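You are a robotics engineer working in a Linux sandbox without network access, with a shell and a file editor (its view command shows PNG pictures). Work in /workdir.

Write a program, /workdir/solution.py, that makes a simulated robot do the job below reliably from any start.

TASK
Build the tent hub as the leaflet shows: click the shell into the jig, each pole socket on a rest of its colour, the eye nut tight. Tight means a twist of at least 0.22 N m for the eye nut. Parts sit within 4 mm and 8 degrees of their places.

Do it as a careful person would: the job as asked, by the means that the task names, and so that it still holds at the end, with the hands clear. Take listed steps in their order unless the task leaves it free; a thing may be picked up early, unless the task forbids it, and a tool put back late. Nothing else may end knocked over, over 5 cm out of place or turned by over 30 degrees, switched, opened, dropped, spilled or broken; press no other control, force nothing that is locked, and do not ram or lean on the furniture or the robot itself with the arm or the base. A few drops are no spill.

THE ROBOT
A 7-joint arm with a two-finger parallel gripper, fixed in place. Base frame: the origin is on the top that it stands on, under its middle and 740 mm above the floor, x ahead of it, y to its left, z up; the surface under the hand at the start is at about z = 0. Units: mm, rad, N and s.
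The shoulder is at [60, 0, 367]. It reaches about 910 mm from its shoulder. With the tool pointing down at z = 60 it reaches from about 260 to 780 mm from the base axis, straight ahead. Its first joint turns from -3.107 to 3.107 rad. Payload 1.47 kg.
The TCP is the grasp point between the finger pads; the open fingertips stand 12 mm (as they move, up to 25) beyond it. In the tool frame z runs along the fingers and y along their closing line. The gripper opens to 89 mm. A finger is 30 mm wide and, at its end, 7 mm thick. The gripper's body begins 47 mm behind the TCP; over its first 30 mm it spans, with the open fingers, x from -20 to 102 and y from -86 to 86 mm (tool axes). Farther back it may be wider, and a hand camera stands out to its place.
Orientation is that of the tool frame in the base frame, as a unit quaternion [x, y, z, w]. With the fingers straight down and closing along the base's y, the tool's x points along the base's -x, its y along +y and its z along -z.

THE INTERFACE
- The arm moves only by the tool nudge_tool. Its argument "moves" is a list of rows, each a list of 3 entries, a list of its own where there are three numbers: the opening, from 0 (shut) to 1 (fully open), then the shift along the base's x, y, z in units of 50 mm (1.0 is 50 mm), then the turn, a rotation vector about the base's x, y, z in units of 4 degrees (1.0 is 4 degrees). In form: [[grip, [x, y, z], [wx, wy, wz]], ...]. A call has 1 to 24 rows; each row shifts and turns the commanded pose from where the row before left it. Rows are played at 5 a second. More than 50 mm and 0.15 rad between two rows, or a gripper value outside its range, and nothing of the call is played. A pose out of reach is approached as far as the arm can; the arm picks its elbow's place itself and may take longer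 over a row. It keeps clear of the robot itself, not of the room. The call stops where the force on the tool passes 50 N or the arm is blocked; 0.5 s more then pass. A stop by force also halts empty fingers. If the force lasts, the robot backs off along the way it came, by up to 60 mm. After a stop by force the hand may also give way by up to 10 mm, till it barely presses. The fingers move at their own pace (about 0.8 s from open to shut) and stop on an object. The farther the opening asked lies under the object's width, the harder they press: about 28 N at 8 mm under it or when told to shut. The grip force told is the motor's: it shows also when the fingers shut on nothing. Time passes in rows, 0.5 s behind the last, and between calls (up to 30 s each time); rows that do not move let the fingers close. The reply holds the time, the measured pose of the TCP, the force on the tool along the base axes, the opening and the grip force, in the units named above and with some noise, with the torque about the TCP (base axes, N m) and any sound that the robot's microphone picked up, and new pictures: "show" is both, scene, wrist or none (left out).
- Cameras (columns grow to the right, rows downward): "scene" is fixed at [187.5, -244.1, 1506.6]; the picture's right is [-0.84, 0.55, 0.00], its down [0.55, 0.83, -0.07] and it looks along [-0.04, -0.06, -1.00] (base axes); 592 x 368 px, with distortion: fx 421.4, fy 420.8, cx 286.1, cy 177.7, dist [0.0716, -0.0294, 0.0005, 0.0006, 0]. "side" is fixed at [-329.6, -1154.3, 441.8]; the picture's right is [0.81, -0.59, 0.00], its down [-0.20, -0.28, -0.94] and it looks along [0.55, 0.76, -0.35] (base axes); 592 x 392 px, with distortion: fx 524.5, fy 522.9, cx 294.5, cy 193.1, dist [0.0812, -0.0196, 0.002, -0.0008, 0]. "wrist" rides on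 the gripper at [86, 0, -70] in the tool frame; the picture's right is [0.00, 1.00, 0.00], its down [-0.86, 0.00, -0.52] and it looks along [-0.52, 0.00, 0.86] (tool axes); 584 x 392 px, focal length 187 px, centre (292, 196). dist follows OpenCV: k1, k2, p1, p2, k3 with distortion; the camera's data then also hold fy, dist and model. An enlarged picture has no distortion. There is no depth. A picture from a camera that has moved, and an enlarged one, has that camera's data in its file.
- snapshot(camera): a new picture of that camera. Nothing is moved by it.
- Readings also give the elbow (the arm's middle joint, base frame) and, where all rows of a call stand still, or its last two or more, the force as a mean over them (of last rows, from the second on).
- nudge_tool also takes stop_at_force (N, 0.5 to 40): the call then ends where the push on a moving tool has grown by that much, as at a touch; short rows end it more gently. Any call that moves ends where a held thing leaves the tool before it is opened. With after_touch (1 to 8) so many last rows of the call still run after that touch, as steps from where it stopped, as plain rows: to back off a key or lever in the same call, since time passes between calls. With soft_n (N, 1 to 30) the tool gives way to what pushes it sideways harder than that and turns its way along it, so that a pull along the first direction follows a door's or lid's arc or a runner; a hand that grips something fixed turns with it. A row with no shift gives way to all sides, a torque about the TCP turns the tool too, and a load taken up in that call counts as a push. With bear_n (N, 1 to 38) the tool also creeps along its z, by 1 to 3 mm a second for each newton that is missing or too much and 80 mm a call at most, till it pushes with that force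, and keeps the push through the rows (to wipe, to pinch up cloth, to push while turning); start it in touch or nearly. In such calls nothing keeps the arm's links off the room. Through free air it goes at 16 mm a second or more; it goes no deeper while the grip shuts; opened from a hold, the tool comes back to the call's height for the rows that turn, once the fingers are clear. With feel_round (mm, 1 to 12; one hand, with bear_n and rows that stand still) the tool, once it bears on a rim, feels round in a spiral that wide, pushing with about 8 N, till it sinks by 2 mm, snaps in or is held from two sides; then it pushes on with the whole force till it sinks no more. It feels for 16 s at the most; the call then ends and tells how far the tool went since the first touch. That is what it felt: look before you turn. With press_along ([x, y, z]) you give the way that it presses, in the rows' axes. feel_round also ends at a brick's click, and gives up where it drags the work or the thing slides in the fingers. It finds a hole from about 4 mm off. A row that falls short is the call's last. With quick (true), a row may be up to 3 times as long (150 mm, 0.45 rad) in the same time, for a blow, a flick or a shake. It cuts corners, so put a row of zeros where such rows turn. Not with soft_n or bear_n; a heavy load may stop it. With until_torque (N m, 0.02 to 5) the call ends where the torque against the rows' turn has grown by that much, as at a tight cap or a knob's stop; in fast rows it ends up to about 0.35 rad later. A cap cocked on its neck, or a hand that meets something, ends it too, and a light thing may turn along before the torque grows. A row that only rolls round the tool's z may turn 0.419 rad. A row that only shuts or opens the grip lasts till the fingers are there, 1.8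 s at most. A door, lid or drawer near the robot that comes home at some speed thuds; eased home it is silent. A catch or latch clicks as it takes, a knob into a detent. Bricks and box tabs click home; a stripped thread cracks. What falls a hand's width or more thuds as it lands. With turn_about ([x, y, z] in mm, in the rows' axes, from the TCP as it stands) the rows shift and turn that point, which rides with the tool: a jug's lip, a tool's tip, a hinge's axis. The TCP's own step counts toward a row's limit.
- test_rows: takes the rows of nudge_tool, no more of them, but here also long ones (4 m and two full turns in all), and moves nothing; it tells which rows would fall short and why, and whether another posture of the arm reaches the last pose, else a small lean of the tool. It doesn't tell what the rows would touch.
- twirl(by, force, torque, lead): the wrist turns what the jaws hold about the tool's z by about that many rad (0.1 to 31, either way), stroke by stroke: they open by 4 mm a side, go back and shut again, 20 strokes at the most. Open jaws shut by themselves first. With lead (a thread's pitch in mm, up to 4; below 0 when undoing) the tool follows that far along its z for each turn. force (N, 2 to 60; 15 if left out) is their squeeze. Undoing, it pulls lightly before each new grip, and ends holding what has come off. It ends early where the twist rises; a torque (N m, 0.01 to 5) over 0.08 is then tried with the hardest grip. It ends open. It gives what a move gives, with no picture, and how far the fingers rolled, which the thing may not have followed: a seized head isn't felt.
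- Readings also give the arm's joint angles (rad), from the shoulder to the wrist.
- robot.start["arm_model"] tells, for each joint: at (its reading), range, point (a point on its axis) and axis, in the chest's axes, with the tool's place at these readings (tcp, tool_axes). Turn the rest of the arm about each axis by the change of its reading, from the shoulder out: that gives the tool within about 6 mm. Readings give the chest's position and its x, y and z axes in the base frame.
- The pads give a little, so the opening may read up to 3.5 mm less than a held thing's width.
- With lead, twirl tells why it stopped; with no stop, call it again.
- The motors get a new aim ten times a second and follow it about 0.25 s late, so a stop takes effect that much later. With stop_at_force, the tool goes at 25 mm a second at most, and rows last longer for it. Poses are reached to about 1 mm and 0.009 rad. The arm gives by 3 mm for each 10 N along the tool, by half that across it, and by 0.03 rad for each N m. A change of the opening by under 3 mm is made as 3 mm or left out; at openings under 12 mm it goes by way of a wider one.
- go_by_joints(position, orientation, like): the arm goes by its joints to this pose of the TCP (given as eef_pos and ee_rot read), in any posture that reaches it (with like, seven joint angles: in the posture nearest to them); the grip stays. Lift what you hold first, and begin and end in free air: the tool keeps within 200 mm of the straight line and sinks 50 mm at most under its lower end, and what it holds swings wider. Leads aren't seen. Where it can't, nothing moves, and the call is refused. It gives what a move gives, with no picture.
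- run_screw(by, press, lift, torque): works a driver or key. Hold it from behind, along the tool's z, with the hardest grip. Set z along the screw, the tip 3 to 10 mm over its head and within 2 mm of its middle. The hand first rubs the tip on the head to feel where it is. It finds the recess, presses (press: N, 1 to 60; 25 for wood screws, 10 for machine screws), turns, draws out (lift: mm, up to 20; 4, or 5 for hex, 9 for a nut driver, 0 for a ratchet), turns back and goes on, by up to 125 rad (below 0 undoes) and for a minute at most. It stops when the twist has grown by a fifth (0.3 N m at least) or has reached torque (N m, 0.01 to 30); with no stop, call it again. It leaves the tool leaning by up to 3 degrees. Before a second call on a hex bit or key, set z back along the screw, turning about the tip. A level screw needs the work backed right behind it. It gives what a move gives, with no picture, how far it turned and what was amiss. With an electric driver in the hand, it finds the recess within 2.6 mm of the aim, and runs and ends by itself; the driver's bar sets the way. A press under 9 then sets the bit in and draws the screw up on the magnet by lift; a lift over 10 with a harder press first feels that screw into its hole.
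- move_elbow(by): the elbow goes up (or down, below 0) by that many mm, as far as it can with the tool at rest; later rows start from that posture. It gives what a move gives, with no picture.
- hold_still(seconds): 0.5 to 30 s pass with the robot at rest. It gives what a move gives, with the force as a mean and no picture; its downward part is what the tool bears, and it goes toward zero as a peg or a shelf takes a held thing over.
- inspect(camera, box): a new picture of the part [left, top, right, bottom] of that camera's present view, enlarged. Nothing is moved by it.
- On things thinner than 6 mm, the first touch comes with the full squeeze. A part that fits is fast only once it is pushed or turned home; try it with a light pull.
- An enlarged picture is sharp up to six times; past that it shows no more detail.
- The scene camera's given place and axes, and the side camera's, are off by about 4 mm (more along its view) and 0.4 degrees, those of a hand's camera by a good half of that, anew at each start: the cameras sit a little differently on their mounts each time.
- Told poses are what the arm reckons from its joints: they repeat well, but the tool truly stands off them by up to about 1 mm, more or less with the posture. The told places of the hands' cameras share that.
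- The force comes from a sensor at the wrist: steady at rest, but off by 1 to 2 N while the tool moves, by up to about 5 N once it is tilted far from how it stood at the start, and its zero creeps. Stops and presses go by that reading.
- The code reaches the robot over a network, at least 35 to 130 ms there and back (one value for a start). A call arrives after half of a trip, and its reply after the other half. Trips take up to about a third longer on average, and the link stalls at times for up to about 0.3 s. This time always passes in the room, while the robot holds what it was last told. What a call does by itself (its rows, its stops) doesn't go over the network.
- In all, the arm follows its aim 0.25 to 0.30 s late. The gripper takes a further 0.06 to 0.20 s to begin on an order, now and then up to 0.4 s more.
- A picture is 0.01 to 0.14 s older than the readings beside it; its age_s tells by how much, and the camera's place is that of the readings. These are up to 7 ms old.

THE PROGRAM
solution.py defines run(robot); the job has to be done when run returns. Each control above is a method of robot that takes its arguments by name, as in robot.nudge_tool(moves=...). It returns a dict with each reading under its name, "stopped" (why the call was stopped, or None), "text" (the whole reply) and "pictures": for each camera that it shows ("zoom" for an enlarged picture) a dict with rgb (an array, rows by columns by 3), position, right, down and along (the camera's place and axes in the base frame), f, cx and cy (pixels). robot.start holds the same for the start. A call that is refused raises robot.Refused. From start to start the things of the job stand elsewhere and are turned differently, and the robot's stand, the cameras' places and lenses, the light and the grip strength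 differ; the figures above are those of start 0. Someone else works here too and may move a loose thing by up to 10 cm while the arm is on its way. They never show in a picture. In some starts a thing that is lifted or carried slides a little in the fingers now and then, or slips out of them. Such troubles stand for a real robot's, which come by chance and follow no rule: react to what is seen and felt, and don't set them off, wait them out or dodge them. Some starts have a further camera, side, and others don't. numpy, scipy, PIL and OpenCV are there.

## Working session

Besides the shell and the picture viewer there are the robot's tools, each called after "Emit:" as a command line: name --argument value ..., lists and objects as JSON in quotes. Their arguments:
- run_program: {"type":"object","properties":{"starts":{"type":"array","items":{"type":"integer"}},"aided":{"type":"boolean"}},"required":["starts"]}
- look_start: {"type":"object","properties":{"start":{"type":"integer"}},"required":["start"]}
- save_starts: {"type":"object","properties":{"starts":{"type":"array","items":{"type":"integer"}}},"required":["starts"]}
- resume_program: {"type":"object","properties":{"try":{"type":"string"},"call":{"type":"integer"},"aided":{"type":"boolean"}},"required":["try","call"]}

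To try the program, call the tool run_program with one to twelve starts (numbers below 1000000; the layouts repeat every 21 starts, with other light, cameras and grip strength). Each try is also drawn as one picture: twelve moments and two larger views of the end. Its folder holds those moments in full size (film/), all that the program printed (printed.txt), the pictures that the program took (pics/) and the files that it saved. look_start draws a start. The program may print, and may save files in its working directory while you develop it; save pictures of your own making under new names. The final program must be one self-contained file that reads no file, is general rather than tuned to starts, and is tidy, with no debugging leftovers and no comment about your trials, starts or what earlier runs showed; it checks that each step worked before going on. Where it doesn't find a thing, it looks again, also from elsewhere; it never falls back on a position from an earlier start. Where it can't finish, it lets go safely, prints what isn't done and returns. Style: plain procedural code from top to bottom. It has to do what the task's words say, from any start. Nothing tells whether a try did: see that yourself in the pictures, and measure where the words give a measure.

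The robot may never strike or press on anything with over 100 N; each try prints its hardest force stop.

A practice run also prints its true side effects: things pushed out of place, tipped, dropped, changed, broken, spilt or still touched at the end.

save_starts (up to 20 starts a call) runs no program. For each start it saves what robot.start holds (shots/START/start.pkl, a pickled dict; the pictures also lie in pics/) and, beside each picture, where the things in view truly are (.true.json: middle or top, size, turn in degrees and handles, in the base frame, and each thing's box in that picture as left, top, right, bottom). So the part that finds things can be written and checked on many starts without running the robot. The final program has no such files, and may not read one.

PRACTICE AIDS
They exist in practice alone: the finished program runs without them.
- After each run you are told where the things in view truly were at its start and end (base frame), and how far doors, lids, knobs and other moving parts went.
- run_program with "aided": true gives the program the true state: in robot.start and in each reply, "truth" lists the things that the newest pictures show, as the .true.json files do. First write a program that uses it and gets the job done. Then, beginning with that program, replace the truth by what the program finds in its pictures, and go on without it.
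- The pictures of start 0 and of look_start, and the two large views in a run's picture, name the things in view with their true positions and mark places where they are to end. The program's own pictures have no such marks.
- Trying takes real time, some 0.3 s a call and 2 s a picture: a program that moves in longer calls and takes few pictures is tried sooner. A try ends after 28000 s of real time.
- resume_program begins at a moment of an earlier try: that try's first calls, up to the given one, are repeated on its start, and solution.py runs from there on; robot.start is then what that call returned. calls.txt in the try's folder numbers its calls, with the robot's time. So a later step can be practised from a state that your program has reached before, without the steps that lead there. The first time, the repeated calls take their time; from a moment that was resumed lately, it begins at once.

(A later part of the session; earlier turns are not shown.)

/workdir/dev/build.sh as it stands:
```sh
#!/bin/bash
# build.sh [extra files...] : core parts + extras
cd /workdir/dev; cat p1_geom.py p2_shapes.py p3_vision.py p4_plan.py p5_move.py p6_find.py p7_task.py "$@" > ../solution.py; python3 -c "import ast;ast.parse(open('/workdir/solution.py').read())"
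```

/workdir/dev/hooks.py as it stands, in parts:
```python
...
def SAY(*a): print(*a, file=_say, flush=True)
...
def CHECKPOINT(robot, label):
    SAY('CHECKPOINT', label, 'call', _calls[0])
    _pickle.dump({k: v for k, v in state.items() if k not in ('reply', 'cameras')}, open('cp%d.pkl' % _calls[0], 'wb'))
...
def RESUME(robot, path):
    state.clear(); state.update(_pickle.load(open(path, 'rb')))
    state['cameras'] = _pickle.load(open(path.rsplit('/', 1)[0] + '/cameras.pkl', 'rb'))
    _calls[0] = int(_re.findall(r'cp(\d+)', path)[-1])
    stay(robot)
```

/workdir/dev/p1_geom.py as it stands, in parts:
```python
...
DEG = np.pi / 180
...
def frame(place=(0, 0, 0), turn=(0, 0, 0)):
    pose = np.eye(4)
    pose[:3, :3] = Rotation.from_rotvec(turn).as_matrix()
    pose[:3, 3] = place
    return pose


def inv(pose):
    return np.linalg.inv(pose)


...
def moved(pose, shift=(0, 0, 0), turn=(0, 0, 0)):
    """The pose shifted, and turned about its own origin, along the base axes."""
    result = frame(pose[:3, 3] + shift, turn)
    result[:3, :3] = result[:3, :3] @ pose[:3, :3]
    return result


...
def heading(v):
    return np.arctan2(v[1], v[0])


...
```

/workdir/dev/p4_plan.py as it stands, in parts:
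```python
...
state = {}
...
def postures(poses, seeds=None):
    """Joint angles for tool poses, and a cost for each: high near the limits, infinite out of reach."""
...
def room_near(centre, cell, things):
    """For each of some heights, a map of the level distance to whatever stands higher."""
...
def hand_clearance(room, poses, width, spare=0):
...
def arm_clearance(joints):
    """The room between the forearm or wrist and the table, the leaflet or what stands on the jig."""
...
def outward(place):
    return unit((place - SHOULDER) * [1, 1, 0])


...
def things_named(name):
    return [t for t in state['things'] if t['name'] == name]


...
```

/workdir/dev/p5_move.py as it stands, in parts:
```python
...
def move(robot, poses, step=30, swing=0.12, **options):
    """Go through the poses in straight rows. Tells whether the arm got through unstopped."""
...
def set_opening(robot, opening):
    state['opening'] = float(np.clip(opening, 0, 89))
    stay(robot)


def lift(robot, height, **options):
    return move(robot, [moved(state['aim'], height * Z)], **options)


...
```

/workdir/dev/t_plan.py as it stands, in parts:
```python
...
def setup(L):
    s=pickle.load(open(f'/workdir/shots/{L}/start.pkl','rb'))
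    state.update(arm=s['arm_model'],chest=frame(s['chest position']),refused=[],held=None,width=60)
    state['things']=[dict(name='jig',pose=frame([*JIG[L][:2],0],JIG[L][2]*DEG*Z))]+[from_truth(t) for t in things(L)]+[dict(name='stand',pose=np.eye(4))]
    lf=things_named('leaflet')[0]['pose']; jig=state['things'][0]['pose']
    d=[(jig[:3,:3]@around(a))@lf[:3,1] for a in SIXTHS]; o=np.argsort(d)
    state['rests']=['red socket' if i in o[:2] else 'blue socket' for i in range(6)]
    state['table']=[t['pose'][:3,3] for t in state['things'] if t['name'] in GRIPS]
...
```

```bash
cd /workdir/dev; cat hooks.py x5.py x7.py x8.py truth.py tr.sh tr.py views.py sub.py; cat /tmp/tp.sh; cat t_plan.py
```

```text
# ---- development hooks
import pickle as _pickle, time as _time, re as _re
_LOG = []
_calls = [0]
_truth = {}
_say = open('trace.txt', 'w')
def SAY(*a): print(*a, file=_say, flush=True)
def _p(pose): return '%s tilt %.1f yaw %.1f' % (pose[:3, 3].round(1), np.arccos(np.clip(abs(pose[2, 2]), 0, 1)) / DEG, heading(pose[:3, 0] if abs(pose[2,2])>.7 else pose[:3, 2]) / DEG)
_NAMES = {'hub shell': 'shell', 'hub cover': 'cover', 'thick washer': 'washer', 'red pole socket': 'red socket', 'blue pole socket': 'blue socket'}
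def TRUTH():
    for t in state['things']: SAY('   thing', t['name'], _p(t['pose']), t.get('mark', ''))
def CHECKPOINT(robot, label):
    SAY('CHECKPOINT', label, 'call', _calls[0])
    _pickle.dump({k: v for k, v in state.items() if k not in ('reply', 'cameras')}, open('cp%d.pkl' % _calls[0], 'wb'))
class _Robot:
    def __init__(self, robot): self.r = robot; self.start = robot.start; self.Refused = robot.Refused
    def __getattr__(self, name):
        def call(**kw):
            _calls[0] += 1; _after()
            try: r = getattr(self.r, name)(**kw)
            except self.r.Refused as e:
                SAY(_calls[0], name, 'REFUSED', e); raise
            if 'eef_pos' in r:
                extra = [l for l in r['text'].split('\n') if not _re.match(r"time_s|eef_pos|ee_rot|contact_f|torque:|gripper_w|grasp_f|joint|elbow|chest|stopped in|truth", l)]
                opts = {k: (np.round(v, 2) if np.ndim(v) else round(v, 2)) for k, v in kw.items() if k not in ('moves', 'position', 'orientation', 'like')}
                SAY(_calls[0], name[:5], len(kw.get('moves', [])) or '', opts or '', 't%.0f' % r['time_s'], np.array(r['eef_pos']), 'F', r['contact_force'], 'T', r['torque'][2], 'w', r['gripper_width'], r['grasp_force'],
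                    np.round(r['joint angles'], 2) if name == 'go_by_joints' else '', (r['stopped'] or '')[:60], ' | '.join(extra)[:300])
            for t in r.get('truth', []) if isinstance(r.get('truth'), list) else []:
                _truth.setdefault('all', {})[(t['name'], tuple(t['centre']))] = t
            if 'truth' in r: _truth['last'] = r['truth']
            return r
        return call
def _things(): return [dict(name=t['name'], pose=t['pose'].copy(), seated=t.get('seated'), held=t is state['held']) for t in state['things']]
def _after():
    if _LOG and 'after' not in _LOG[-1]: _LOG[-1]['after'] = dict(things=_things(), grip=state.get('grip'))
_take = take
def take(robot, camera, centre, zoom):
    v = _take(robot, camera, centre, zoom)
    _LOG.append(dict(camera=camera, call=_calls[0], tool=state['tool'].copy(), width=state['width'], pose=v['pose'].copy(), fix=state['fix'][camera].copy(),
                     f=v['f'], centre=v['centre'], joints=state['joints'], things=_things(),
                     held=state['held'] and state['held']['name'], grip=state.get('grip'), truth=_truth.get('last')))
    SAY(_calls[0], 'picture', len(_LOG) - 1, camera, 'zoom %.1f' % zoom)
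    return v
def _wrap(name, before=None, after=None):
    f = globals()[name]
    def g(*a, **k):
        t0 = _time.process_time(); b = before(*a, **k) if before else None
        r = f(*a, **k)
        s = after(r, b, *a, **k) if after else ''
        if s is not None: SAY('  >', name, s, '(%.1fs)' % (_time.process_time() - t0))
        return r
    globals()[name] = g
_wrap('refit', None, lambda r, b, view, thing, reach: '%s q %.2f %s moved %s' % (thing['name'], r[1], _p(r[0]), (r[0] - thing['pose'])[:3, 3].round(1)))
_wrap('examine_held', lambda robot: inv(state['grip']), lambda r, b, robot: '%s %s %s change %s turn %s q %s' % (state['held']['name'], r, inv(state['grip'])[:3, 3].round(1), gap(b, inv(state['grip']))[0].round(1), (gap(b, inv(state['grip']))[1] / DEG).round(1), np.round(_qs[-3:], 2)))
_wrap('plan_pick', None, lambda r, b, thing, errand: '%s %s cost %.1f %s op %s' % (thing['name'], errand, r[0], r[1] is not None and _p(r[1]), r[3]))
_wrap('route', None, lambda r, b, *a: 'NONE' if r is None else None)
_wrap('survey', None, lambda r, b, robot, s: 'missing %s' % missing())
_wrap('learn_room', None, lambda r, b, robot: 'jig %s fix %s %s' % (_p(jig_pose()), state['fix']['wrist'][:3, 3].round(1), state['rests']))
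_wrap('in_place', None, lambda r, b, robot, thing, seat: '%s %s q %.2f off %s turn %s' % (thing['name'], r, _lastfit[1], gap(seat, _lastfit[0])[0].round(1), (gap(seat, _lastfit[0])[1] / DEG).round(1)))
_wrap('set_down', None, lambda r, b, robot, target, entry: 'left %.1f part %s target %s' % (height_over(target), _p(state['tool'] @ inv(state['grip'])), _p(target)))
_wrap('adopt', lambda s, l: list(state['things']), lambda r, b, s, l: ' | '.join('%s %s' % (t['name'], _p(t['pose'])) for t in state['things'] if not any(t is o for o in b)) + ' best left: %s' % [(round(m, 2), n, p[:3, 3].round()) for m, n, p in sorted(s, key=lambda x: -x[0]) if n in missing() and not overlaps(n, p)][:2])
_wrap('handle', lambda robot, thing, errand: CHECKPOINT(robot, 'handle ' + thing['name']), lambda *a: None)
_wrap('pick', None, lambda r, b, robot, thing, errand: '%s %s %s' % (thing['name'], errand, r))
_wrap('plan_push', None, lambda r, b, thing: '%s %s' % (thing['name'], r and (_p(r[0]), r[2][:3, 3].round())))
_lastfit = [None, 0]; _qs = []
_fit = fit
def fit(*a):
    _lastfit[:] = _fit(*a); _qs.append(_lastfit[1]); return tuple(_lastfit)
_lastq = [0]
_quality = quality
def quality(*a):
    _lastq[0] = _quality(*a); return _lastq[0]
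_run = run
def run(robot):
    np.set_printoptions(precision=2, suppress=True, linewidth=200, legacy='1.25')
    try:
        _run(_Robot(robot))
    finally:
        _pickle.dump(state.get('cameras'), open('cameras.pkl', 'wb'))
        _after()
        _pickle.dump(dict(log=_LOG, state={k: v for k, v in state.items() if k not in ('cameras', 'reply')}), open('log.pkl', 'wb'))
def RESUME(robot, path):
    state.clear(); state.update(_pickle.load(open(path, 'rb')))
    state['cameras'] = _pickle.load(open(path.rsplit('/', 1)[0] + '/cameras.pkl', 'rb'))
    _calls[0] = int(_re.findall(r'cp(\d+)', path)[-1])
    stay(robot)

def run(robot):
    begin(robot)
    learn_room(robot); survey(robot,[])
    for name in list(PARTS)[:-1]:
        mount(robot,name)
    CHECKPOINT(robot,'before nut')
    thing,errand=next_errand(things_named('eye nut'))
    if pick(robot,thing,errand):
        put_on_table(robot,errand)
        CHECKPOINT(robot,'nut stood')
        if pick(robot,thing,'seat'):
            examine_held(robot)
            CHECKPOINT(robot,'nut held')

def turn_by(robot, angle, axis_point, step=0.4, lead=1.25, **options):
    count=int(np.ceil(abs(angle)/step))
    poses=[frame(axis_point+lead*a/2/np.pi*Z,a*Z)@frame(-axis_point)@state['aim'] for a in np.linspace(0,angle,count+1)[1:]]
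    return move(robot,poses,swing=0.419,**options)
def run(robot):
    RESUME(robot,'/workdir/runs/018_start1/cp275.pkl')
    targets=targets_for(state['held'],'seat')
    for i in range(2):
        choices=set_down_choices(8,state['grip'],targets)
        _,target,joints=min(choices,key=lambda c:abs(c[2][6]+2.5))
        travel(robot,moved(target@state['grip'],HOVER*Z),joints); examine_held(robot)
    set_down(robot,target,12)
    CHECKPOINT(robot,'touch')
    stay(robot,2,bear_n=8,feel_round=3); SAY('LEFT',height_over(target),_p(state['tool']@inv(state['grip'])))
    state['aim']=state['tool']
    examine_held(robot)
    for i in range(5):
        c=(state['aim']@inv(state['grip']))[:3,3]
        try:
            turn_by(robot,-0.8,c,step=0.14,lead=0,bear_n=5)
        except robot.Refused: break
        SAY('LEFT',height_over(target),_p(state['tool']@inv(state['grip'])),state['joints'][6])
    CHECKPOINT(robot,'turned')
    state['aim']=state['tool']
    lift(robot,6,step=1,stop_at_force=4)
    examine_held(robot)

def turn_by(robot, angle, axis_point, step=0.4, lead=1.25, **options):
    count=int(np.ceil(abs(angle)/step))
    poses=[frame(axis_point+lead*a/2/np.pi*Z,a*Z)@frame(-axis_point)@state['aim'] for a in np.linspace(0,angle,count+1)[1:]]
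    return move(robot,poses,swing=0.419,**options)
def run(robot):
    RESUME(robot,'/workdir/runs/019_start1/cp283.pkl')
    lift(robot,-1)
    c=(state['aim']@inv(state['grip']))[:3,3]
    turn_by(robot,-3,c,step=0.14)
    CHECKPOINT(robot,'turned')
    lift(robot,1)
    base=state['aim']
    def popped(): return 'pop' in state['reply']['text']
    for way in (Y,X,Z):
        for i in range(1,16):
            move(robot,[moved(base,i*0.7*way)])
            if popped(): break
        move(robot,[base])
        lift(robot,-14,step=1,stop_at_force=28)
        move(robot,[moved(base,(state['tool']-base)[2,3]*Z)]); base=state['aim']
import json,glob,numpy as np
JIG={0:(239.3,-350.7,30.15),1:(488,-80,15),2:(453,-41,15),3:(416,-5,15),4:(469,-241,15),5:(239,-170,45),6:(488,-148,15),7:(239,-249,30),8:(523,-112,15),9:(523,-112,15),10:(523,-112,15),16:(523,-112,15),17:(523,-112,15),11:(452,-43,15),14:(452,-43,15),12:(451,-111,15),13:(451,288,0),15:(286,-251,30),18:(300,290,0),19:(384,-41,15)}
def things(layout):
    out=[]
    for s in (layout,layout+21,layout+42):
        for f in glob.glob(f'/workdir/shots/{s}/pics/*.true.json'):
            for t in json.load(open(f))['things']:
                if not any(o['name']==t['name'] and np.linalg.norm(np.subtract(o['centre'],t['centre']))<6 for o in out): out.append(t)
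    return out
#!/bin/bash
# tr.sh RUN [from-pattern] : short trace (no plain moves)
f=$(ls -d /workdir/runs/$1*/trace.txt | head -1)
awk -v p="$2" 'p=="" || $0 ~ p {on=1} on' $f | grep -E '^  >|^CHECK|picture|stopped|heard|REFUSED|left the|^[A-Z]' | sed -E 's/ stopped in row ([0-9]+): the force on the tool changed by as much a/ TOUCH/; s/ \([0-9]\.[0-9]s\)//' | awk '/picture/ {printf "[p%s] ", $3; next} {print}' | cut -c1-${W:-200}
TRUE_NAMES={'hub shell':'shell','hub cover':'cover','thick washer':'washer','red pole socket':'red socket','blue pole socket':'blue socket'}
def from_truth(t):
    n=TRUE_NAMES.get(t['name'],t['name']); c=np.array(t['centre'],float); yaw=t['yaw']*DEG; foot=t['foot_top_z'][0]
    if 'pole' in t['name']: pose=frame(c,yaw*Z)@frame(turn=90*DEG*Y)
    elif n=='leaflet': pose=frame(c*[1,1,0],yaw*Z)@frame([0,-96,0])
    elif n=='eye nut':
        pose=frame(c,yaw*Z)@frame(turn=t['tilt']*DEG*X)@frame(-26.5*Z)
    else: pose=frame([c[0],c[1],foot],yaw*Z)
    return dict(name=n,pose=pose)
import sys; sys.path.insert(0,'/workdir/dev')
from off import *
# views.py RUN cols scale n n n ... : pictures with the state known at the NEXT picture drawn in
L=openrun(sys.argv[1]); ims=[]; ns=[]
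for a in sys.argv[4:]:
    ns+=list(range(int(a.split('-')[0]),int(a.split('-')[-1])+1))
for n in ns:
    v=getview(L,n); e=v['e']; nx=e.get('after',e)
    items=[(t['name'],t['pose']) for t in nx['things'] if t['name'] not in('stand','leaflet','jig') and not t.get('held')]
    if e['held']: items.append((e['held'],e['tool']@inv(nx['grip'])))
    items=[(a,b) for a,b in items if in_sight(v,b[None,:3,3]+3*Z).any() or np.linalg.norm((b-e['tool'])[:3,3])<120]
    im=draw(v,items) if not __import__('os').environ.get('RAW') else draw(v,[])
    im=cv2.resize(im,None,fx=float(sys.argv[3]),fy=float(sys.argv[3]),interpolation=cv2.INTER_AREA); cv2.putText(im,str(n),(4,16),0,0.6,(255,0,255),2); ims.append(im)
save(ims,int(sys.argv[2]))
def sub(p,a,b):
    p='/workdir/dev/'+p; s=open(p).read(); assert s.count(a)==1,(p,s.count(a),a); open(p,'w').write(s.replace(a,b))
cd /workdir; export OMP_NUM_THREADS=1 OPENBLAS_NUM_THREADS=1
(python3 dev/t_plan.py 0 1 2 3 4 5 6 7 8 9 > /tmp/a.txt 2>&1 &  python3 dev/t_plan.py 10 11 12 13 14 15 16 17 18 19 > /tmp/b.txt 2>&1; wait); cat /tmp/a.txt /tmp/b.txt | awk '/LAYOUT|NONE|ROUTE|route|shift|stand|push|rror|File/ || ($0 ~ /op .. tilt (3[0-9]|[4-9][0-9])/)' | cut -c1-150
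import sys,time,pickle; sys.path.insert(0,'/workdir/dev')
from truth import *
for f in ('p1_geom','p2_shapes','p3_vision','p4_plan'): exec(compile(open(f'/workdir/dev/{f}.py').read(),f,'exec'))
exec(open('/workdir/dev/tr.py').read())
def setup(L):
    s=pickle.load(open(f'/workdir/shots/{L}/start.pkl','rb'))
    state.update(arm=s['arm_model'],chest=frame(s['chest position']),refused=[],held=None,width=60)
    state['things']=[dict(name='jig',pose=frame([*JIG[L][:2],0],JIG[L][2]*DEG*Z))]+[from_truth(t) for t in things(L)]+[dict(name='stand',pose=np.eye(4))]
    lf=things_named('leaflet')[0]['pose']; jig=state['things'][0]['pose']
    d=[(jig[:3,:3]@around(a))@lf[:3,1] for a in SIXTHS]; o=np.argsort(d)
    state['rests']=['red socket' if i in o[:2] else 'blue socket' for i in range(6)]
    state['table']=[t['pose'][:3,3] for t in state['things'] if t['name'] in GRIPS]
def desc(p,j): return 'tilt %2.0f roll %3.0f j %s'%(np.degrees(np.arccos(-p[2,2])),np.degrees(np.arcsin(p[2,1])),np.array2string(j,precision=2,suppress_small=True))
def go(goal,j,load):
    r=route(goal,j,load)
    if r is None: print('      NO ROUTE')
    else:
        if len(r[1])>2 or r[2][0][2,3]>200: print('      route legs %d h %.0f'%(len(r[1]),r[2][0][2,3]),'held' if state['held'] else '')
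    state.update(tool=goal,joints=j)
if __name__=='__main__':
  for L in map(int,sys.argv[1:]):
    setup(L); print('LAYOUT',L)
    p=state['things'][0]['pose'][:3,3]; a=heading(p-SHOULDER); state['tool']=frame(p+200*Z,a*Z)@frame(turn=np.pi*X); state['joints']=postures(state['tool'][None])[0][0]
    for name in ['shell','buffer ring','red socket','blue socket','cover','washer','eye nut']:
        for attempt in range(12):
            left=[t for t in things_named(name) if not t.get('seated')]
            if not left: break
            t0=time.time()
            for errand in ('stand' if name=='eye nut' else 'seat','shift'):
                plan,t=min(((plan_pick(t,errand),t) for t in left),key=lambda x:x[0][0])
                if plan[0]<(14 if errand!='shift' and not t.get('shifted') else 1e9): break
            cost,pose,j,op=plan
            if pose is None:
                p=plan_push(t)
                if p is None: print('  ',name,'NONE',t['pose'][:3,3].round()); break
                d=(p[2]-p[0])[:3,3]; print('  %-11s push'%name,t['pose'][:3,3].round(),unit(d).round(2),'z %.0f'%p[0][2,3],desc(p[0],p[1])); t['pose']=moved(t['pose'],50*unit(d)); continue
            grip=inv(t['pose'])@pose; ch=set_down_choices(GRIPS[kind_of(t)][0],grip,targets_for(t,errand))[0]
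            print('  %-11s %s r=%3.0f c %4.1f op %2.0f'%(name,errand,radius(pose[:3,3]),cost,op-GRIPS[name][0]),desc(pose,j),'| tilt %.0f cost %.1f  %.1fs'%(np.degrees(np.arccos(-(ch[1]@grip)[2,2])),ch[0],time.time()-t0))
            state['held']=None; state['width']=op; go(moved(pose,55*Z),j,np.zeros((1,3))); state['held']=t; state['tool']=moved(pose,35*Z); state['width']=GRIPS[name][0]
            go(moved(ch[1]@grip,50*Z),ch[2],put(inv(grip),corners_of(name)))
            t['pose']=ch[1].copy(); state['held']=None
            if name=='buffer ring' and errand=='seat': t['pose'][2,3]=16
            if errand!='shift': t['seated']=True
            else: t['shifted']=True
```

```bash
cd /workdir; ls runs; cut -c1-220 runs/020*/trace.txt | tail -70; ls pics | head -30
```

```text
002_start0
003_start0
004_start4
004_start6
004_start8
007_start0
008_start0
009_start0
009_start13
010_start10
010_start14
010_start18
010_start4
010_start5
010_start8
011_start1
012_start1
013_start1
014_start1
015_start1
016_start1
017_start1
018_start1
019_start1
020_start1
284 nudge 1  t512 [488.3 -77.9 115.4] F [0.1, -0.2, 0.2] T 0.0 w 7.9 28.3   mean force: [-0.04, -0.14, 0.28]
285 nudge 1  t513 [488.3 -77.9 115.4] F [-0.9, 0.0, 2.5] T 0.01 w 7.9 27.9   
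286 nudge 22  t518 [488.2 -77.5 114.9] F [0.0, 0.4, 0.1] T 0.01 w 7.9 27.9   
CHECKPOINT turned call 286
287 nudge 1  t519 [488.1 -77.5 114.9] F [1.1, 0.0, -3.0] T -0.01 w 7.9 27.5   
288 nudge 1  t520 [488.2 -77.4 114.9] F [-0.2, -2.1, -2.9] T 0.02 w 7.9 28.3   
289 nudge 1  t520 [488.2 -77.4 114.9] F [-0.9, -3.6, -2.8] T 0.03 w 7.9 27.6   
290 nudge 1  t521 [488.2 -77.4 114.9] F [-0.9, -3.7, -2.6] T 0.03 w 7.9 28.3   
291 nudge 1  t522 [488.2 -77.3 114.9] F [0.2, -5.7, -3.5] T 0.03 w 7.9 28.2   
292 nudge 1  t523 [488.1 -77.3 114.9] F [0.3, -5.6, -3.5] T 0.03 w 7.9 27.9   
293 nudge 1  t524 [488.2 -77.3 114.9] F [-0.5, -7.0, -3.4] T 0.03 w 7.9 28.2   
294 nudge 1  t525 [488.2 -77.3 114.9] F [-1.1, -8.4, -3.0] T 0.04 w 7.9 27.8   
295 nudge 1  t526 [488.7 -75.7 116.5] F [-1.3, -5.5, 1.2] T 0.03 w 7.9 27.6   heard: pop
296 nudge 1  t527 [488.5 -77.3 116. ] F [-1.0, -0.8, 2.0] T -0.01 w 7.9 28.0   
297 nudge 14 {'stop_at_force': 28} t530 [489.  -77.7 116. ] F [-1.0, -0.6, 2.8] T 0.0 w 7.9 27.5  stopped in row 13: the force on the tool changed by as much  
298 nudge 1  t531 [488.5 -77.4 115.9] F [-0.7, -0.5, 2.5] T 0.0 w 7.9 28.2   
299 nudge 1  t532 [488.8 -77.5 115.9] F [-1.2, -0.4, 3.5] T 0.0 w 7.9 28.0   
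300 nudge 1  t532 [489.4 -77.7 116.1] F [-2.3, -0.1, 4.3] T 0.0 w 7.9 28.2   
301 nudge 1  t533 [489.4 -77.8 116.1] F [-2.3, 0.0, 4.3] T 0.0 w 7.9 27.7   
302 nudge 1  t534 [489.8 -77.6 116.1] F [-3.3, -0.7, 4.6] T 0.0 w 7.9 28.0   
303 nudge 1  t535 [490.4 -77.8 116. ] F [-4.8, -0.2, 5.3] T 0.0 w 7.9 27.8   
304 nudge 1  t536 [490.6 -77.8 116. ] F [-5.5, -0.1, 5.7] T 0.0 w 7.9 27.8   
305 nudge 1  t537 [490.7 -77.8 116. ] F [-5.6, 0.0, 5.7] T 0.0 w 7.9 28.0   
306 nudge 1  t538 [491.3 -77.9 116.1] F [-6.4, 0.5, 6.6] T 0.0 w 7.9 28.1   
307 nudge 1  t539 [491.5 -77.9 116.1] F [-6.8, 0.6, 6.8] T 0.0 w 7.9 28.1   
308 nudge 1  t540 [491.6 -77.7 116.1] F [-7.7, -0.4, 7.3] T 0.02 w 7.9 28.1   
309 nudge 1  t540 [491.8 -77.9 116. ] F [-8.8, -0.2, 8.3] T 0.02 w 7.9 27.8   
310 nudge 1  t541 [491.9 -77.9 116. ] F [-9.1, -0.2, 8.3] T 0.01 w 7.9 27.8   
311 nudge 1  t542 [492.2 -78.2 116.1] F [-10.5, 0.2, 9.4] T 0.01 w 7.9 27.9   
312 nudge 1  t543 [492.5 -78.  116.4] F [-11.8, -0.6, 9.8] T 0.02 w 7.9 28.5   
313 nudge 1  t544 [493.  -78.2 116.6] F [-13.3, -0.1, 10.9] T 0.01 w 7.9 28.1   
314 nudge 1  t545 [489.1 -77.9 115.8] F [-0.1, -0.4, 2.1] T 0.0 w 7.9 28.3   
315 nudge 14 {'stop_at_force': 28} t548 [488.9 -77.7 115.8] F [-1.2, -0.1, 3.8] T -0.01 w 7.9 27.7  stopped in row 14: the force on the tool changed by as much  
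316 nudge 1  t549 [488.6 -77.6 115.7] F [-0.1, -0.3, 3.0] T -0.02 w 7.9 27.9   
317 nudge 1  t550 [488.  -77.5 115.7] F [1.5, -0.8, -0.1] T -0.01 w 7.9 27.9   
318 nudge 1  t551 [488.1 -77.7 115.8] F [1.7, -0.7, -2.5] T -0.02 w 7.9 27.6   
319 nudge 1  t552 [488.2 -77.8 115.9] F [1.3, -0.6, -2.8] T -0.02 w 7.9 28.2   
320 nudge 1  t552 [488.1 -77.6 116.6] F [2.2, -1.4, -4.8] T -0.02 w 7.9 27.9   
321 nudge 1  t553 [488.3 -77.9 117.1] F [1.7, -0.8, -4.8] T -0.02 w 7.9 28.2   
322 nudge 1  t554 [488.3 -78.2 117.6] F [1.3, -0.6, -4.5] T -0.01 w 7.9 28.1   
323 nudge 1  t555 [488.1 -78.  118.7] F [1.7, -0.7, -4.8] T -0.02 w 7.9 27.9   
324 nudge 1  t556 [488.2 -78.1 119.2] F [1.6, -0.4, -5.0] T -0.01 w 7.9 27.5   
325 nudge 1  t557 [487.9 -78.1 119.9] F [0.5, -0.1, -4.2] T 0.0 w 7.9 28.2   
326 nudge 1  t558 [488.  -77.8 121.3] F [0.2, 0.1, -4.3] T 0.0 w 7.9 27.9   
327 nudge 1  t559 [487.7 -78.1 121.8] F [0.3, 0.1, -4.4] T 0.0 w 7.9 28.2   
328 nudge 1  t559 [487.7 -78.  121.8] F [0.1, 0.2, -4.1] T 0.0 w 7.9 27.4   
329 nudge 1  t560 [487.7 -77.8 122.5] F [0.3, 0.4, -4.3] T 0.01 w 7.9 28.0   
330 nudge 1  t561 [487.5 -77.9 123.2] F [0.2, 0.2, -4.4] T 0.0 w 7.9 28.0   
331 nudge 1  t562 [487.5 -78.  124.2] F [0.3, 0.2, -4.3] T 0.0 w 7.9 27.7   
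332 nudge 1  t563 [488.4 -77.8 115.7] F [-0.9, 0.2, 2.6] T -0.01 w 7.9 28.2   
333 nudge 14 {'stop_at_force': 28} t566 [488.8 -77.8 115.7] F [-1.0, 0.0, 3.6] T -0.01 w 7.9 27.7  stopped in row 13: the force on the tool changed by as much  
334 nudge 1  t567 [488.5 -77.6 115.7] F [0.2, -0.1, 2.6] T 0.0 w 7.9 27.9   
a.png
b.png
m_scene.png
m_side.png
m_wrist.png
```

View /workdir/start0/pics/000_wrist.png

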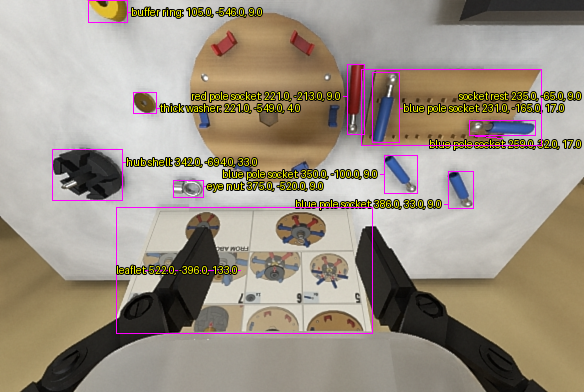

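```bash
cd /workdir/dev; cat > x9.py <<'EOF'

def wind(robot, axis, angle, step=0.14, lead=1.25, **options):
    turns = np.linspace(0, -angle, int(np.ceil(abs(angle) / step)) + 1)[1:]
    return move(robot, [frame(axis + lead * a / 2 / np.pi * Z, a * Z) @ frame(-axis) @ state['aim'] for a in turns], swing=0.419, **options)
def run(robot):
    RESUME(robot,'/workdir/runs/019_start1/cp283.pkl')
    lift(robot,-1)
    axis=(state['aim']@inv(state['grip']))[:3,3]
    for i in range(4):
        wind(robot,axis,(1.57-state['joints'][6])/(4-i))
    rest=state['tool']
    move(robot,[moved(rest,2.5*Z)],1); move(robot,[rest])
    for k in range(18):
        y=state['tool'][:3,1]; z=state['tool'][2,3]
        SAY('LEFT',(state['tool']@inv(state['grip']))[2,3]-61.4,axis,state['joints'][6])
        set_opening(robot,52)
        move(robot,[frame([*axis[:2],z],(heading(y)+np.pi/2)*Z)@frame(turn=np.pi*X)])
        wind(robot,axis,-np.pi,step=0.4,lead=0)
        set_opening(robot,0)
        before=state['tool']
        left=(state['tool']@inv(state['grip']))[2,3]-61.4
        if left>1.5:
            ok=wind(robot,axis,np.pi,until_torque=0.1)
        else:
            CHECKPOINT(robot,'slow')
            for i in range(6):
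                ok=wind(robot,axis,np.pi/6,step=0.03,until_torque=0.08)
                if not ok or abs(state['reply']['torque'][2])>0.08: ok=False; break
        if not ok: break
        axis[:2]=(before+state['tool'])[:2,3]/2
    CHECKPOINT(robot,'snug')
    for i in range(40):
        wind(robot,axis,0.02,lead=0); SAY('J7',state['joints'][6],heading(state['tool'][:3,1]))
        if abs(state['reply']['torque'][2])>0.33: break
    set_opening(robot,52); lift(robot,80)
EOF
./build.sh x9.py hooks.py
cat > /tmp/sweep.py <<'EOF'
import sys; sys.argv=['x']
exec(open('/workdir/dev/t_plan.py').read().split("if __name__")[0])
for L in range(20):
    setup(L); jig=things_named('jig')[0]['pose']; c=jig[:3,3]
    room=room_near(c,1,[t for t in state['things'] if t['name'] in('leaflet','stand','jig')])
    sp=np.arange(-165,166,30)
    poses=np.array([frame(c+107*Z,(heading(outward(c))-s*DEG)*Z)@frame(turn=np.pi*X) for s in sp])
    fr=hand_clearance(room,poses,52); j,cost=postures(poses)
    print(L,fr.round(),arm_clearance(j).min().round(),cost[5].round(1),j[5].round(2))
EOF
python3 /tmp/sweep.py
```

```text
0 [171. 172. 185. 198. 195. 181. 171. 172. 185. 198. 195. 181.] 158.0 0.0 [-1.1   0.22  0.    2.53  0.    0.39 -0.26]
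1 [172. 171. 166. 143. 141. 159. 172. 171. 181. 194. 197. 185.] 137.0 0.0 [-0.18  0.32 -0.    2.38 -0.    0.45 -0.26]
2 [186. 181. 184. 159. 150. 156. 186. 181. 184. 198. 211. 199.] 154.0 0.0 [-0.1   0.23 -0.    2.52 -0.    0.39 -0.26]
3 [212. 207. 209. 186. 176. 181. 212. 207. 209. 222. 235. 225.] 127.0 0.0 [-0.01  0.14 -0.    2.66 -0.    0.34 -0.26]
4 [202. 205. 219. 233. 220. 207. 202. 205. 181. 172. 178. 207.] 155.0 0.0 [-0.53  0.41  0.    2.23  0.    0.51 -0.26]
5 [42. 71. 70. 73. 74. 81. 79. 71. 70. 73. 74. 40.] 155.0 0.9 [-0.76 -0.15 -0.    3.03  0.    0.26 -0.26]
6 [202. 202. 189. 171. 172. 197. 202. 202. 215. 227. 224. 212.] 137.0 0.0 [-0.33  0.36  0.    2.31  0.    0.47 -0.26]
7 [100. 121. 113. 113. 121. 136. 136. 121. 113. 113. 121. 107.] 122.0 0.1 [-0.95  0.02  0.    2.83  0.    0.29 -0.26]
8 [189. 189. 176. 158. 159. 183. 189. 189. 201. 214. 211. 198.] 121.0 0.0 [-0.24  0.41 -0.    2.22 -0.    0.51 -0.26]
9 [211. 209. 205. 180. 180. 202. 211. 209. 220. 234. 234. 222.] 158.0 0.0 [-0.24  0.41  0.    2.22  0.    0.51 -0.26]
10 [185. 184. 174. 154. 155. 177. 185. 184. 196. 208. 207. 195.] 137.0 0.0 [-0.24  0.41  0.    2.22  0.    0.51 -0.26]
11 [218. 217. 222. 191. 186. 198. 218. 217. 222. 236. 245. 232.] 155.0 0.0 [-0.11  0.22 -0.    2.53 -0.    0.39 -0.26]
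12 [187. 189. 170. 156. 160. 188. 187. 189. 203. 215. 208. 194.] 155.0 0.0 [-0.28  0.25  0.    2.48  0.    0.41 -0.26]
13 [161. 161. 148. 130. 132. 170. 161. 161. 174. 186. 183. 170.] 155.0 0.0 [ 0.64  0.43 -0.    2.18 -0.    0.53 -0.26]
14 [117. 117. 110.  87.  87. 106. 117. 117. 127. 140. 142. 129.] 155.0 0.0 [-0.11  0.22  0.    2.53  0.    0.39 -0.26]
15 [125. 149. 149. 152. 162. 172. 161. 149. 149. 152. 162. 132.] 121.0 0.0 [-0.84  0.09 -0.    2.73 -0.    0.32 -0.26]
16 [188. 186. 186. 159. 155. 171. 188. 186. 193. 208. 214. 201.] 149.0 0.0 [-0.24  0.41  0.    2.22  0.    0.51 -0.26]
17 [189. 187. 180. 158. 159. 180. 189. 187. 199. 212. 212. 199.] 154.0 0.0 [-0.24  0.41 -0.    2.22 -0.    0.51 -0.26]
18 [159. 156. 145. 140. 140. 146. 159. 156. 145. 140. 140. 146.] 155.0 0.0 [ 0.88  0.18 -0.    2.59 -0.    0.37 -0.26]
19 [189. 187. 189. 161. 156. 169. 189. 187. 194. 196. 203. 203.] 136.0 0.0 [-0.13  0.07 -0.    2.76 -0.    0.31 -0.26]
```

Emit:
resume_program --try "019_start1" --call 283

```text
start 1: the program ran to its end; ended at 671 s after 95 calls; force stops 0; side effects: none; picture: runs/021_start1/film.png
truly, at the start (base frame, mm): buffer ring middle [621.0, -496.0, 9.0], turned -28.0 degrees; blue pole socket middle [130.0, 288.0, 9.0], turned 5.0 degrees; blue pole socket middle [316.0, -130.0, 9.0], turned 90.0 degrees; blue pole socket middle [288.0, 154.0, 17.0], turned -135.0 degrees; blue pole socket middle [267.0, -65.0, 9.0], turned 170.0 degrees; red pole socket middle [238.0, 160.0, 17.0], turned 45.0 degrees; red pole socket middle [468.0, 85.0, 9.0], turned 23.0 degrees; hub cover middle [697.0, -178.0, 9.0], turned -77.0 degrees; thick washer middle [836.0, -228.0, 4.0], turned -169.0 degrees; hub shell middle [376.0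, -263.0, 33.0], turned -16.0 degrees; eye nut middle [672.0, -342.0, 9.0], turned -102.0 degrees; socket rest middle [283.0, 120.0, 9.0], turned -45.0 degrees; leaflet middle [699.0, 105.0, 133.0], turned -44.0 degrees
truly, at the end (base frame, mm): blue pole socket middle [537.0, -126.0, 26.0], turned -45.0 degrees; blue pole socket middle [439.0, -29.0, 26.0], turned 135.0 degrees; blue pole socket middle [555.0, -59.0, 26.0], turned 15.0 degrees; blue pole socket middle [507.0, -10.0, 26.0], turned 75.0 degrees; red pole socket middle [423.0, -96.0, 26.0], turned -165.0 degrees; red pole socket middle [471.0, -144.0, 26.0], turned -105.0 degrees; hub cover middle [488.0, -78.0, 45.0], turned -77.0 degrees; thick washer middle [487.0, -78.0, 58.0], turned -169.0 degrees; hub shell middle [488.0, -78.0, 38.0], turned 15.0 degrees; eye nut middle [488.0, -78.0, 90.0], turned -119.0 degrees; leaflet middle [699.0, 105.0, 133.0], turned -44.0 degrees; socket rest middle [283.0, 120.0, 9.0], turned -45.0 degrees
```

```bash
cd /workdir; cut -c1-200 runs/021*/trace.txt
```

```text
284 nudge 1  t512 [488.3 -77.9 115.4] F [0.1, -0.2, 0.2] T 0.0 w 7.9 28.3   mean force: [-0.04, -0.14, 0.28]
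285 nudge 1  t513 [488.3 -77.9 115.4] F [-0.9, 0.0, 2.5] T 0.01 w 7.9 27.9   
286 nudge 8  t515 [488.3 -77.9 115.2] F [-0.8, 0.5, 2.7] T 0.05 w 7.9 28.1   
287 nudge 8  t517 [488.3 -77.9 115. ] F [0.0, 0.7, 0.2] T 0.04 w 7.9 27.5   
288 nudge 8  t520 [488.2 -77.9 114.8] F [-1.2, 0.6, 0.2] T 0.0 w 7.9 27.9   
289 nudge 9  t522 [488.2 -77.9 114.5] F [-0.1, 0.5, -0.3] T 0.0 w 7.9 28.1   
290 nudge 4  t524 [488.1 -77.9 114.5] F [3.2, -0.5, -9.0] T -0.02 w 7.9 27.9   
291 nudge 1  t525 [488.2 -77.9 114.5] F [0.6, -0.1, -3.6] T 0.0 w 7.9 28.1   
LEFT 7.161628206796969 [488.26 -78.93  68.56] 1.422
292 nudge 1  t526 [488.5 -77.7 115. ] F [-0.1, 0.1, -0.1] T -0.01 w 52.1 0.1   mean force: [0.05, 0.06, -0.79]
293 nudge 1  t527 [488.5 -77.8 115.1] F [-0.1, 0.1, -0.4] T 0.02 w 52.1 0.0   
294 nudge 8  t529 [488.1 -77.4 115.3] F [-0.2, 0.0, -0.3] T 0.0 w 52.1 0.1   
295 nudge 1  t531 [488.5 -77.5 115.2] F [0.0, 0.1, -0.1] T 0.02 w 7.9 27.7   mean force: [0.2, 0.07, -0.22]
296 nudge 23 {'until_torque': 0.1} t536 [488.  -78.2 114.6] F [-0.1, -2.9, 0.0] T 0.04 w 7.9 27.5   
LEFT 7.2703157603668345 [488.15 -78.95  68.56] 1.447
297 nudge 1  t538 [488.6 -77.2 115.1] F [0.0, 0.3, 0.0] T 0.0 w 52.1 0.0   mean force: [0.09, -0.45, -0.61]
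298 nudge 1  t538 [488.6 -77.  116.3] F [0.1, 0.2, -0.3] T 0.0 w 52.1 0.0   
299 nudge 8  t541 [488.7 -77.1 116. ] F [0.2, 0.6, -0.1] T 0.0 w 52.1 0.1   
300 nudge 1  t542 [488.2 -77.7 115.8] F [0.8, 0.0, -0.1] T -0.01 w 7.9 27.8   mean force: [0.41, 0.07, -0.13]
301 nudge 23 {'until_torque': 0.1} t549 [488.1 -77.7 115.1] F [1.9, -0.2, -0.4] T -0.02 w 7.9 27.8   
LEFT 7.768867994065467 [488.05 -78.8   68.56] 1.454
302 nudge 1  t551 [488.3 -77.6 115.8] F [0.0, 0.5, -0.1] T 0.0 w 52.1 0.1   mean force: [0.38, 0.18, -1.63]
303 nudge 1  t552 [488.6 -77.7 116.9] F [0.0, 0.3, -0.1] T 0.0 w 52.1 0.1   
304 nudge 8  t555 [488.3 -76.9 116.7] F [0.0, 0.2, 0.0] T 0.0 w 52.1 0.0   
305 nudge 1  t556 [488.6 -77.2 116.7] F [0.8, -0.3, -0.2] T -0.01 w 7.9 27.9   mean force: [0.34, 0.03, -0.1]
306 nudge 23 {'until_torque': 0.1} t563 [488.1 -78.  116.2] F [0.9, -2.5, -0.1] T 0.04 w 7.9 28.1   
LEFT 8.87029888745979 [488.25 -78.7   68.56] 1.47
307 nudge 1  t565 [487.9 -77.2 117.2] F [0.1, 0.3, -0.1] T 0.01 w 52.1 0.1   mean force: [0.21, -0.26, -0.52]
308 nudge 1  t565 [488.1 -77.3 119. ] F [-0.2, 0.2, -0.1] T 0.0 w 52.1 0.0   
309 nudge 8  t568 [488.4 -77.4 118.1] F [0.3, 0.1, -0.3] T 0.0 w 52.1 0.0   
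310 nudge 1  t569 [488.5 -77.3 117.9] F [0.3, 0.2, -0.2] T 0.03 w 7.9 27.9   mean force: [0.19, 0.26, -0.17]
311 nudge 23 {'until_torque': 0.1} t574 [487.9 -78.2 117.3] F [-0.5, -2.8, -0.2] T 0.04 w 7.9 28.0   
LEFT 9.97028217188582 [488.1  -78.85  68.56] 1.487
312 nudge 1  t576 [489.  -76.9 119.2] F [0.0, 0.4, -0.3] T 0.0 w 51.5 0.0   mean force: [-0.09, -0.44, -0.97]
313 nudge 1  t577 [488.8 -78.  120.1] F [0.1, 0.1, -0.2] T 0.0 w 51.5 0.2   
314 nudge 8  t579 [488.  -77.2 120.2] F [-0.3, 0.2, -0.2] T -0.01 w 51.5 0.1   
315 nudge 1  t580 [488.3 -77.5 120.3] F [1.1, -0.2, -0.2] T 0.0 w 7.9 27.8   mean force: [0.49, 0.09, -0.15]
316 nudge 23 {'until_torque': 0.1} t588 [487.8 -78.  119.5] F [-0.4, -2.6, -0.3] T 0.03 w 7.9 27.8   
LEFT 12.170273892196441 [487.95 -78.85  68.56] 1.499
317 nudge 1  t590 [488.5 -77.7 120.8] F [0.1, 0.3, -0.3] T 0.01 w 52.1 0.1   mean force: [0.03, -0.27, -0.72]
318 nudge 1  t591 [488.3 -77.9 122.7] F [-0.2, 0.3, -0.3] T 0.01 w 52.1 0.1   
319 nudge 8  t593 [488.4 -77.4 123.5] F [-0.1, 0.0, -0.2] T 0.01 w 52.1 0.1   
320 nudge 1  t594 [488.5 -77.4 123.4] F [-0.6, 0.7, 0.1] T -0.02 w 7.9 27.9   mean force: [-0.3, 0.44, -0.03]
321 nudge 23 {'until_torque': 0.1} t602 [487.9 -78.1 122.8] F [-0.3, -0.6, -0.2] T 0.01 w 7.9 28.0   
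LEFT 15.46860608454643 [488.1  -78.85  68.56] 1.513
322 nudge 1  t604 [488.4 -77.6 123.3] F [0.3, 0.3, -0.1] T 0.0 w 52.1 0.2   mean force: [0.14, -0.05, -0.37]
323 nudge 1  t604 [488.4 -77.5 127.3] F [-0.1, 0.2, -0.3] T 0.01 w 52.1 0.1   
324 nudge 8  t607 [488.1 -77.3 126.9] F [0.0, 0.4, -0.1] T 0.0 w 52.1 0.0   
325 nudge 1  t608 [488.4 -77.6 127. ] F [0.4, 0.0, -0.2] T -0.01 w 7.9 27.6   mean force: [0.15, 0.22, -0.27]
326 nudge 23 {'until_torque': 0.1} t614 [488.  -78.  126.4] F [-0.2, -2.7, -0.5] T 0.04 w 7.9 27.9   
LEFT 19.071309365903893 [488.1  -78.9   68.56] 1.543
327 nudge 1  t616 [488.6 -77.8 126.9] F [0.0, 0.1, -0.2] T 0.01 w 52.1 0.1   mean force: [-0.03, -0.38, -0.7]
328 nudge 1  t617 [488.3 -77.5 130.8] F [-0.1, 0.2, 0.0] T 0.0 w 52.1 0.0   
329 nudge 8  t619 [488.2 -77.9 131.4] F [-0.1, 0.2, 0.0] T 0.0 w 52.1 0.0   
330 nudge 1  t621 [488.7 -77.4 131.3] F [-0.1, -0.7, 0.1] T 0.03 w 7.9 28.2   mean force: [-0.06, -0.17, 0.14]
331 nudge 23 {'until_torque': 0.1} t626 [487.7 -78.  130.6] F [0.4, -3.2, 0.0] T 0.03 w 7.9 27.8   
LEFT 23.272502134260243 [488.1  -78.8   68.56] 1.573
332 nudge 1  t628 [488.9 -77.5 131.6] F [0.1, 0.1, -0.5] T 0.0 w 51.5 0.1   mean force: [0.18, -0.6, -0.7]
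333 nudge 1  t628 [488.4 -77.6 136.3] F [0.2, 0.3, -0.2] T -0.01 w 51.5 0.1   
334 nudge 8  t631 [487.9 -77.5 136.4] F [-0.3, 0.2, 0.0] T 0.0 w 51.5 0.1   
335 nudge 1  t632 [489.  -77.4 139. ] F [-1.5, 0.5, 5.4] T 0.0 w 0.0 21.9   mean force: [-0.69, 0.36, 2.32] | heard: pop
336 nudge 23 {'until_torque': 0.1} t634 [489.2 -77.7 139.1] F [-0.5, 0.4, 0.8] T 0.01 w 0.0 17.2  stopped in row 3: the held thing left the tool; the commande 
CHECKPOINT snug call 336
337 nudge 1  t635 [489.2 -77.7 139.2] F [-0.1, 0.2, 0.1] T 0.0 w 0.0 18.1   
J7 -0.941 -0.9254004331955208
338 nudge 1  t636 [489.2 -77.7 139.2] F [-0.1, 0.2, -0.1] T 0.0 w 0.0 18.1   
J7 -0.922 -0.944997775747724
339 nudge 1  t636 [489.3 -77.7 139.2] F [0.0, 0.3, 0.1] T 0.0 w 0.0 17.5   
J7 -0.904 -0.9633602847373635
340 nudge 1  t637 [489.3 -77.7 139.2] F [0.0, 0.3, -0.1] T 0.0 w 0.0 18.4   
J7 -0.885 -0.9842368902879054
341 nudge 1  t638 [489.3 -77.7 139.2] F [-0.1, 0.2, 0.1] T 0.0 w 0.0 17.8   
J7 -0.864 -1.007601987679389
342 nudge 1  t639 [489.3 -77.7 139.2] F [0.0, 0.3, 0.0] T 0.0 w 0.0 17.7   
J7 -0.848 -1.024091845565135
343 nudge 1  t640 [489.3 -77.6 139.1] F [-0.1, 0.4, 0.0] T -0.01 w 0.0 18.3   
J7 -0.827 -1.0449519685089934
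344 nudge 1  t641 [489.3 -77.7 139.1] F [-0.1, 0.1, 0.0] T 0.0 w 0.0 17.9   
J7 -0.806 -1.0677454718384203
345 nudge 1  t642 [489.3 -77.7 139.1] F [0.0, 0.2, -0.1] T 0.0 w 0.0 17.6   
J7 -0.791 -1.0861712829526349
346 nudge 1  t642 [489.3 -77.7 139.1] F [0.0, 0.3, 0.0] T 0.0 w 0.0 18.0   
J7 -0.77 -1.108498669886835
347 nudge 1  t643 [489.4 -77.7 139.1] F [0.1, 0.0, 0.0] T 0.0 w 0.0 17.7   
J7 -0.752 -1.1249945357274935
348 nudge 1  t644 [489.4 -77.7 139.1] F [0.1, 0.3, 0.1] T 0.0 w 0.0 17.7   
J7 -0.733 -1.1458165570490293
349 nudge 1  t645 [489.4 -77.7 139.1] F [0.0, 0.0, 0.2] T 0.0 w 0.0 18.0   
J7 -0.716 -1.1638410225277396
350 nudge 1  t646 [489.4 -77.7 139.1] F [0.0, 0.1, 0.0] T 0.0 w 0.0 18.4   
J7 -0.696 -1.1865915428284857
351 nudge 1  t647 [489.4 -77.7 139.1] F [-0.2, 0.2, 0.0] T 0.0 w 0.0 18.4   
J7 -0.675 -1.2069778541360208
352 nudge 1  t648 [489.4 -77.7 139.1] F [-0.1, 0.2, 0.0] T -0.01 w 0.0 19.5   
J7 -0.66 -1.225045112090268
353 nudge 1  t648 [489.4 -77.7 139.1] F [0.0, 0.2, -0.2] T 0.0 w 0.0 17.5   
J7 -0.639 -1.2474052871120322
354 nudge 1  t649 [489.4 -77.7 139.1] F [0.1, 0.1, 0.1] T 0.0 w 0.0 17.3   
J7 -0.621 -1.265499995512792
355 nudge 1  t650 [489.4 -77.7 139.1] F [0.0, 0.2, 0.1] T -0.01 w 0.0 17.5   
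J7 -0.602 -1.285873846076373
356 nudge 1  t651 [489.5 -77.7 139.1] F [0.0, 0.2, 0.1] T -0.01 w 0.0 18.1   
J7 -0.581 -1.3079443209990234
357 nudge 1  t652 [489.5 -77.7 139.1] F [0.0, 0.3, 0.1] T 0.0 w 0.0 17.7   
J7 -0.565 -1.3263054453396403
358 nudge 1  t653 [489.5 -77.7 139.1] F [0.2, 0.4, -0.1] T 0.0 w 0.0 17.9   
J7 -0.545 -1.3463851367163604
359 nudge 1  t654 [489.5 -77.8 139.1] F [0.1, 0.4, 0.3] T 0.01 w 0.0 17.6   
J7 -0.527 -1.3645008231814404
360 nudge 1  t655 [489.5 -77.8 139.1] F [-0.1, 0.3, 0.2] T 0.01 w 0.0 18.3   
J7 -0.508 -1.3885768130213219
361 nudge 1  t656 [489.5 -77.8 139.1] F [0.2, 0.3, 0.1] T 0.0 w 0.0 17.6   
J7 -0.487 -1.40866092374845
362 nudge 1  t656 [489.5 -77.8 139.1] F [0.2, 0.3, 0.2] T -0.01 w 0.0 18.4   
J7 -0.471 -1.426609734031809
363 nudge 1  t657 [489.5 -77.8 139.2] F [0.0, 0.2, 0.1] T 0.0 w 0.0 17.8   
J7 -0.45 -1.4487006840717043
364 nudge 1  t658 [489.5 -77.8 139.2] F [0.1, 0.4, 0.2] T -0.01 w 0.0 18.0   
J7 -0.433 -1.4667834967817153
365 nudge 1  t659 [489.5 -77.8 139.2] F [0.3, 0.2, 0.1] T -0.01 w 0.0 18.3   
J7 -0.414 -1.4867596317725769
366 nudge 1  t660 [489.5 -77.8 138.8] F [0.1, 0.1, -0.1] T -0.01 w 0.0 18.1   
J7 -0.393 -1.5088146289540036
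367 nudge 1  t661 [489.5 -77.7 138.8] F [0.1, 0.4, 0.1] T -0.01 w 0.0 17.8   
J7 -0.377 -1.526802324437416
368 nudge 1  t662 [489.5 -77.7 138.8] F [0.1, 0.2, 0.1] T -0.01 w 0.0 18.1   
J7 -0.36 -1.5447971415164716
369 nudge 1  t662 [489.5 -77.7 138.8] F [0.0, 0.3, 0.1] T -0.01 w 0.0 18.0   
J7 -0.339 -1.5647961947937494
370 nudge 1  t663 [489.5 -77.8 138.8] F [0.0, 0.4, 0.2] T 0.0 w 0.0 18.0   
J7 -0.319 -1.5887962907568693
371 nudge 1  t664 [489.5 -77.8 138.8] F [0.0, 0.3, 0.2] T -0.01 w 0.0 17.8   
J7 -0.302 -1.6067933389900964
372 nudge 1  t665 [489.5 -77.8 138.8] F [0.1, 0.1, 0.2] T -0.01 w 0.0 17.8   
J7 -0.283 -1.6267830968507673
373 nudge 1  t666 [489.5 -77.8 138.8] F [0.0, 0.2, 0.1] T -0.01 w 0.0 18.0   
J7 -0.265 -1.6448384090697936
374 nudge 1  t667 [489.5 -77.9 138.8] F [0.0, 0.3, 0.0] T -0.01 w 0.0 18.0   
J7 -0.246 -1.6668220260905255
375 nudge 1  t668 [489.5 -77.9 138.8] F [0.1, 0.3, 0.1] T 0.0 w 0.0 17.9   
J7 -0.225 -1.6869023710939601
376 nudge 1  t668 [489.5 -77.8 138.8] F [0.1, 0.3, 0.2] T -0.01 w 0.0 18.5   
J7 -0.204 -1.7088581350114562
377 nudge 1  t670 [489.5 -77.9 138.7] F [0.2, 0.4, 0.0] T -0.01 w 52.1 0.1   mean force: [0.03, 0.33, 0.03]
378 nudge 3  t671 [488.5 -78.  219.5] F [-0.2, 0.5, -0.1] T 0.0 w 52.1 0.0   
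```

```bash
cd /workdir/dev; grep -n "^296\|^295" ../runs/021*/calls.txt | cut -c1-400; cat > x9.py <<'EOF'

def wind(robot, axis, angle, step=0.14, lead=1.25, **options):
    turns = np.linspace(0, -angle, int(np.ceil(abs(angle) / step)) + 1)[1:]
    return move(robot, [frame(axis + lead * a / 2 / np.pi * Z, a * Z) @ frame(-axis) @ state['aim'] for a in turns], swing=0.419, **options)
def run(robot):
    RESUME(robot,'/workdir/runs/019_start1/cp283.pkl')
    lift(robot,-1)
    axis=(state['aim']@inv(state['grip']))[:3,3]
    wind(robot,axis,(1.57-state['joints'][6]))
    z=state['tool'][2,3]
    for k in range(18):
        y=state['tool'][:3,1]; z=state['tool'][2,3] if k==0 else z-0.625
        SAY('LEFT',(state['tool']@inv(state['grip']))[2,3]-61.4,axis,state['joints'][6],'aim-tool',(state['aim']-state['tool'])[:3,3])
        set_opening(robot,52)
        SAY('OPEN aim-tool',(state['aim']-state['tool'])[:3,3])
        if k>2: state['aim']=state['tool']
        move(robot,[frame([*axis[:2],z],(heading(y)+np.pi/2)*Z)@frame(turn=np.pi*X)])
        wind(robot,axis,-np.pi,step=0.4,lead=0)
        set_opening(robot,0)
        before=state['tool']
        left=(state['tool']@inv(state['grip']))[2,3]-61.4
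        if k<3: ok=wind(robot,axis,np.pi)
        elif left>1.5:
            ok=wind(robot,axis,np.pi,until_torque=0.1)
        else:
            CHECKPOINT(robot,'slow')
            for i in range(6):
                ok=wind(robot,axis,np.pi/6,step=0.03,until_torque=0.08)
                if not ok or abs(state['reply']['torque'][2])>0.08: ok=False; break
        if not ok: break
        axis[:2]=(before+state['tool'])[:2,3]/2
    CHECKPOINT(robot,'snug')
    for i in range(40):
        wind(robot,axis,0.02,lead=0); SAY('J7',state['joints'][6],heading(state['tool'][:3,1]))
        if abs(state['reply']['torque'][2])>0.33: break
    set_opening(robot,52); lift(robot,80)
EOF
./build.sh x9.py hooks.py
```

```text
295:295 530.7 s nudge_tool
296:296 536.0 s nudge_tool
```

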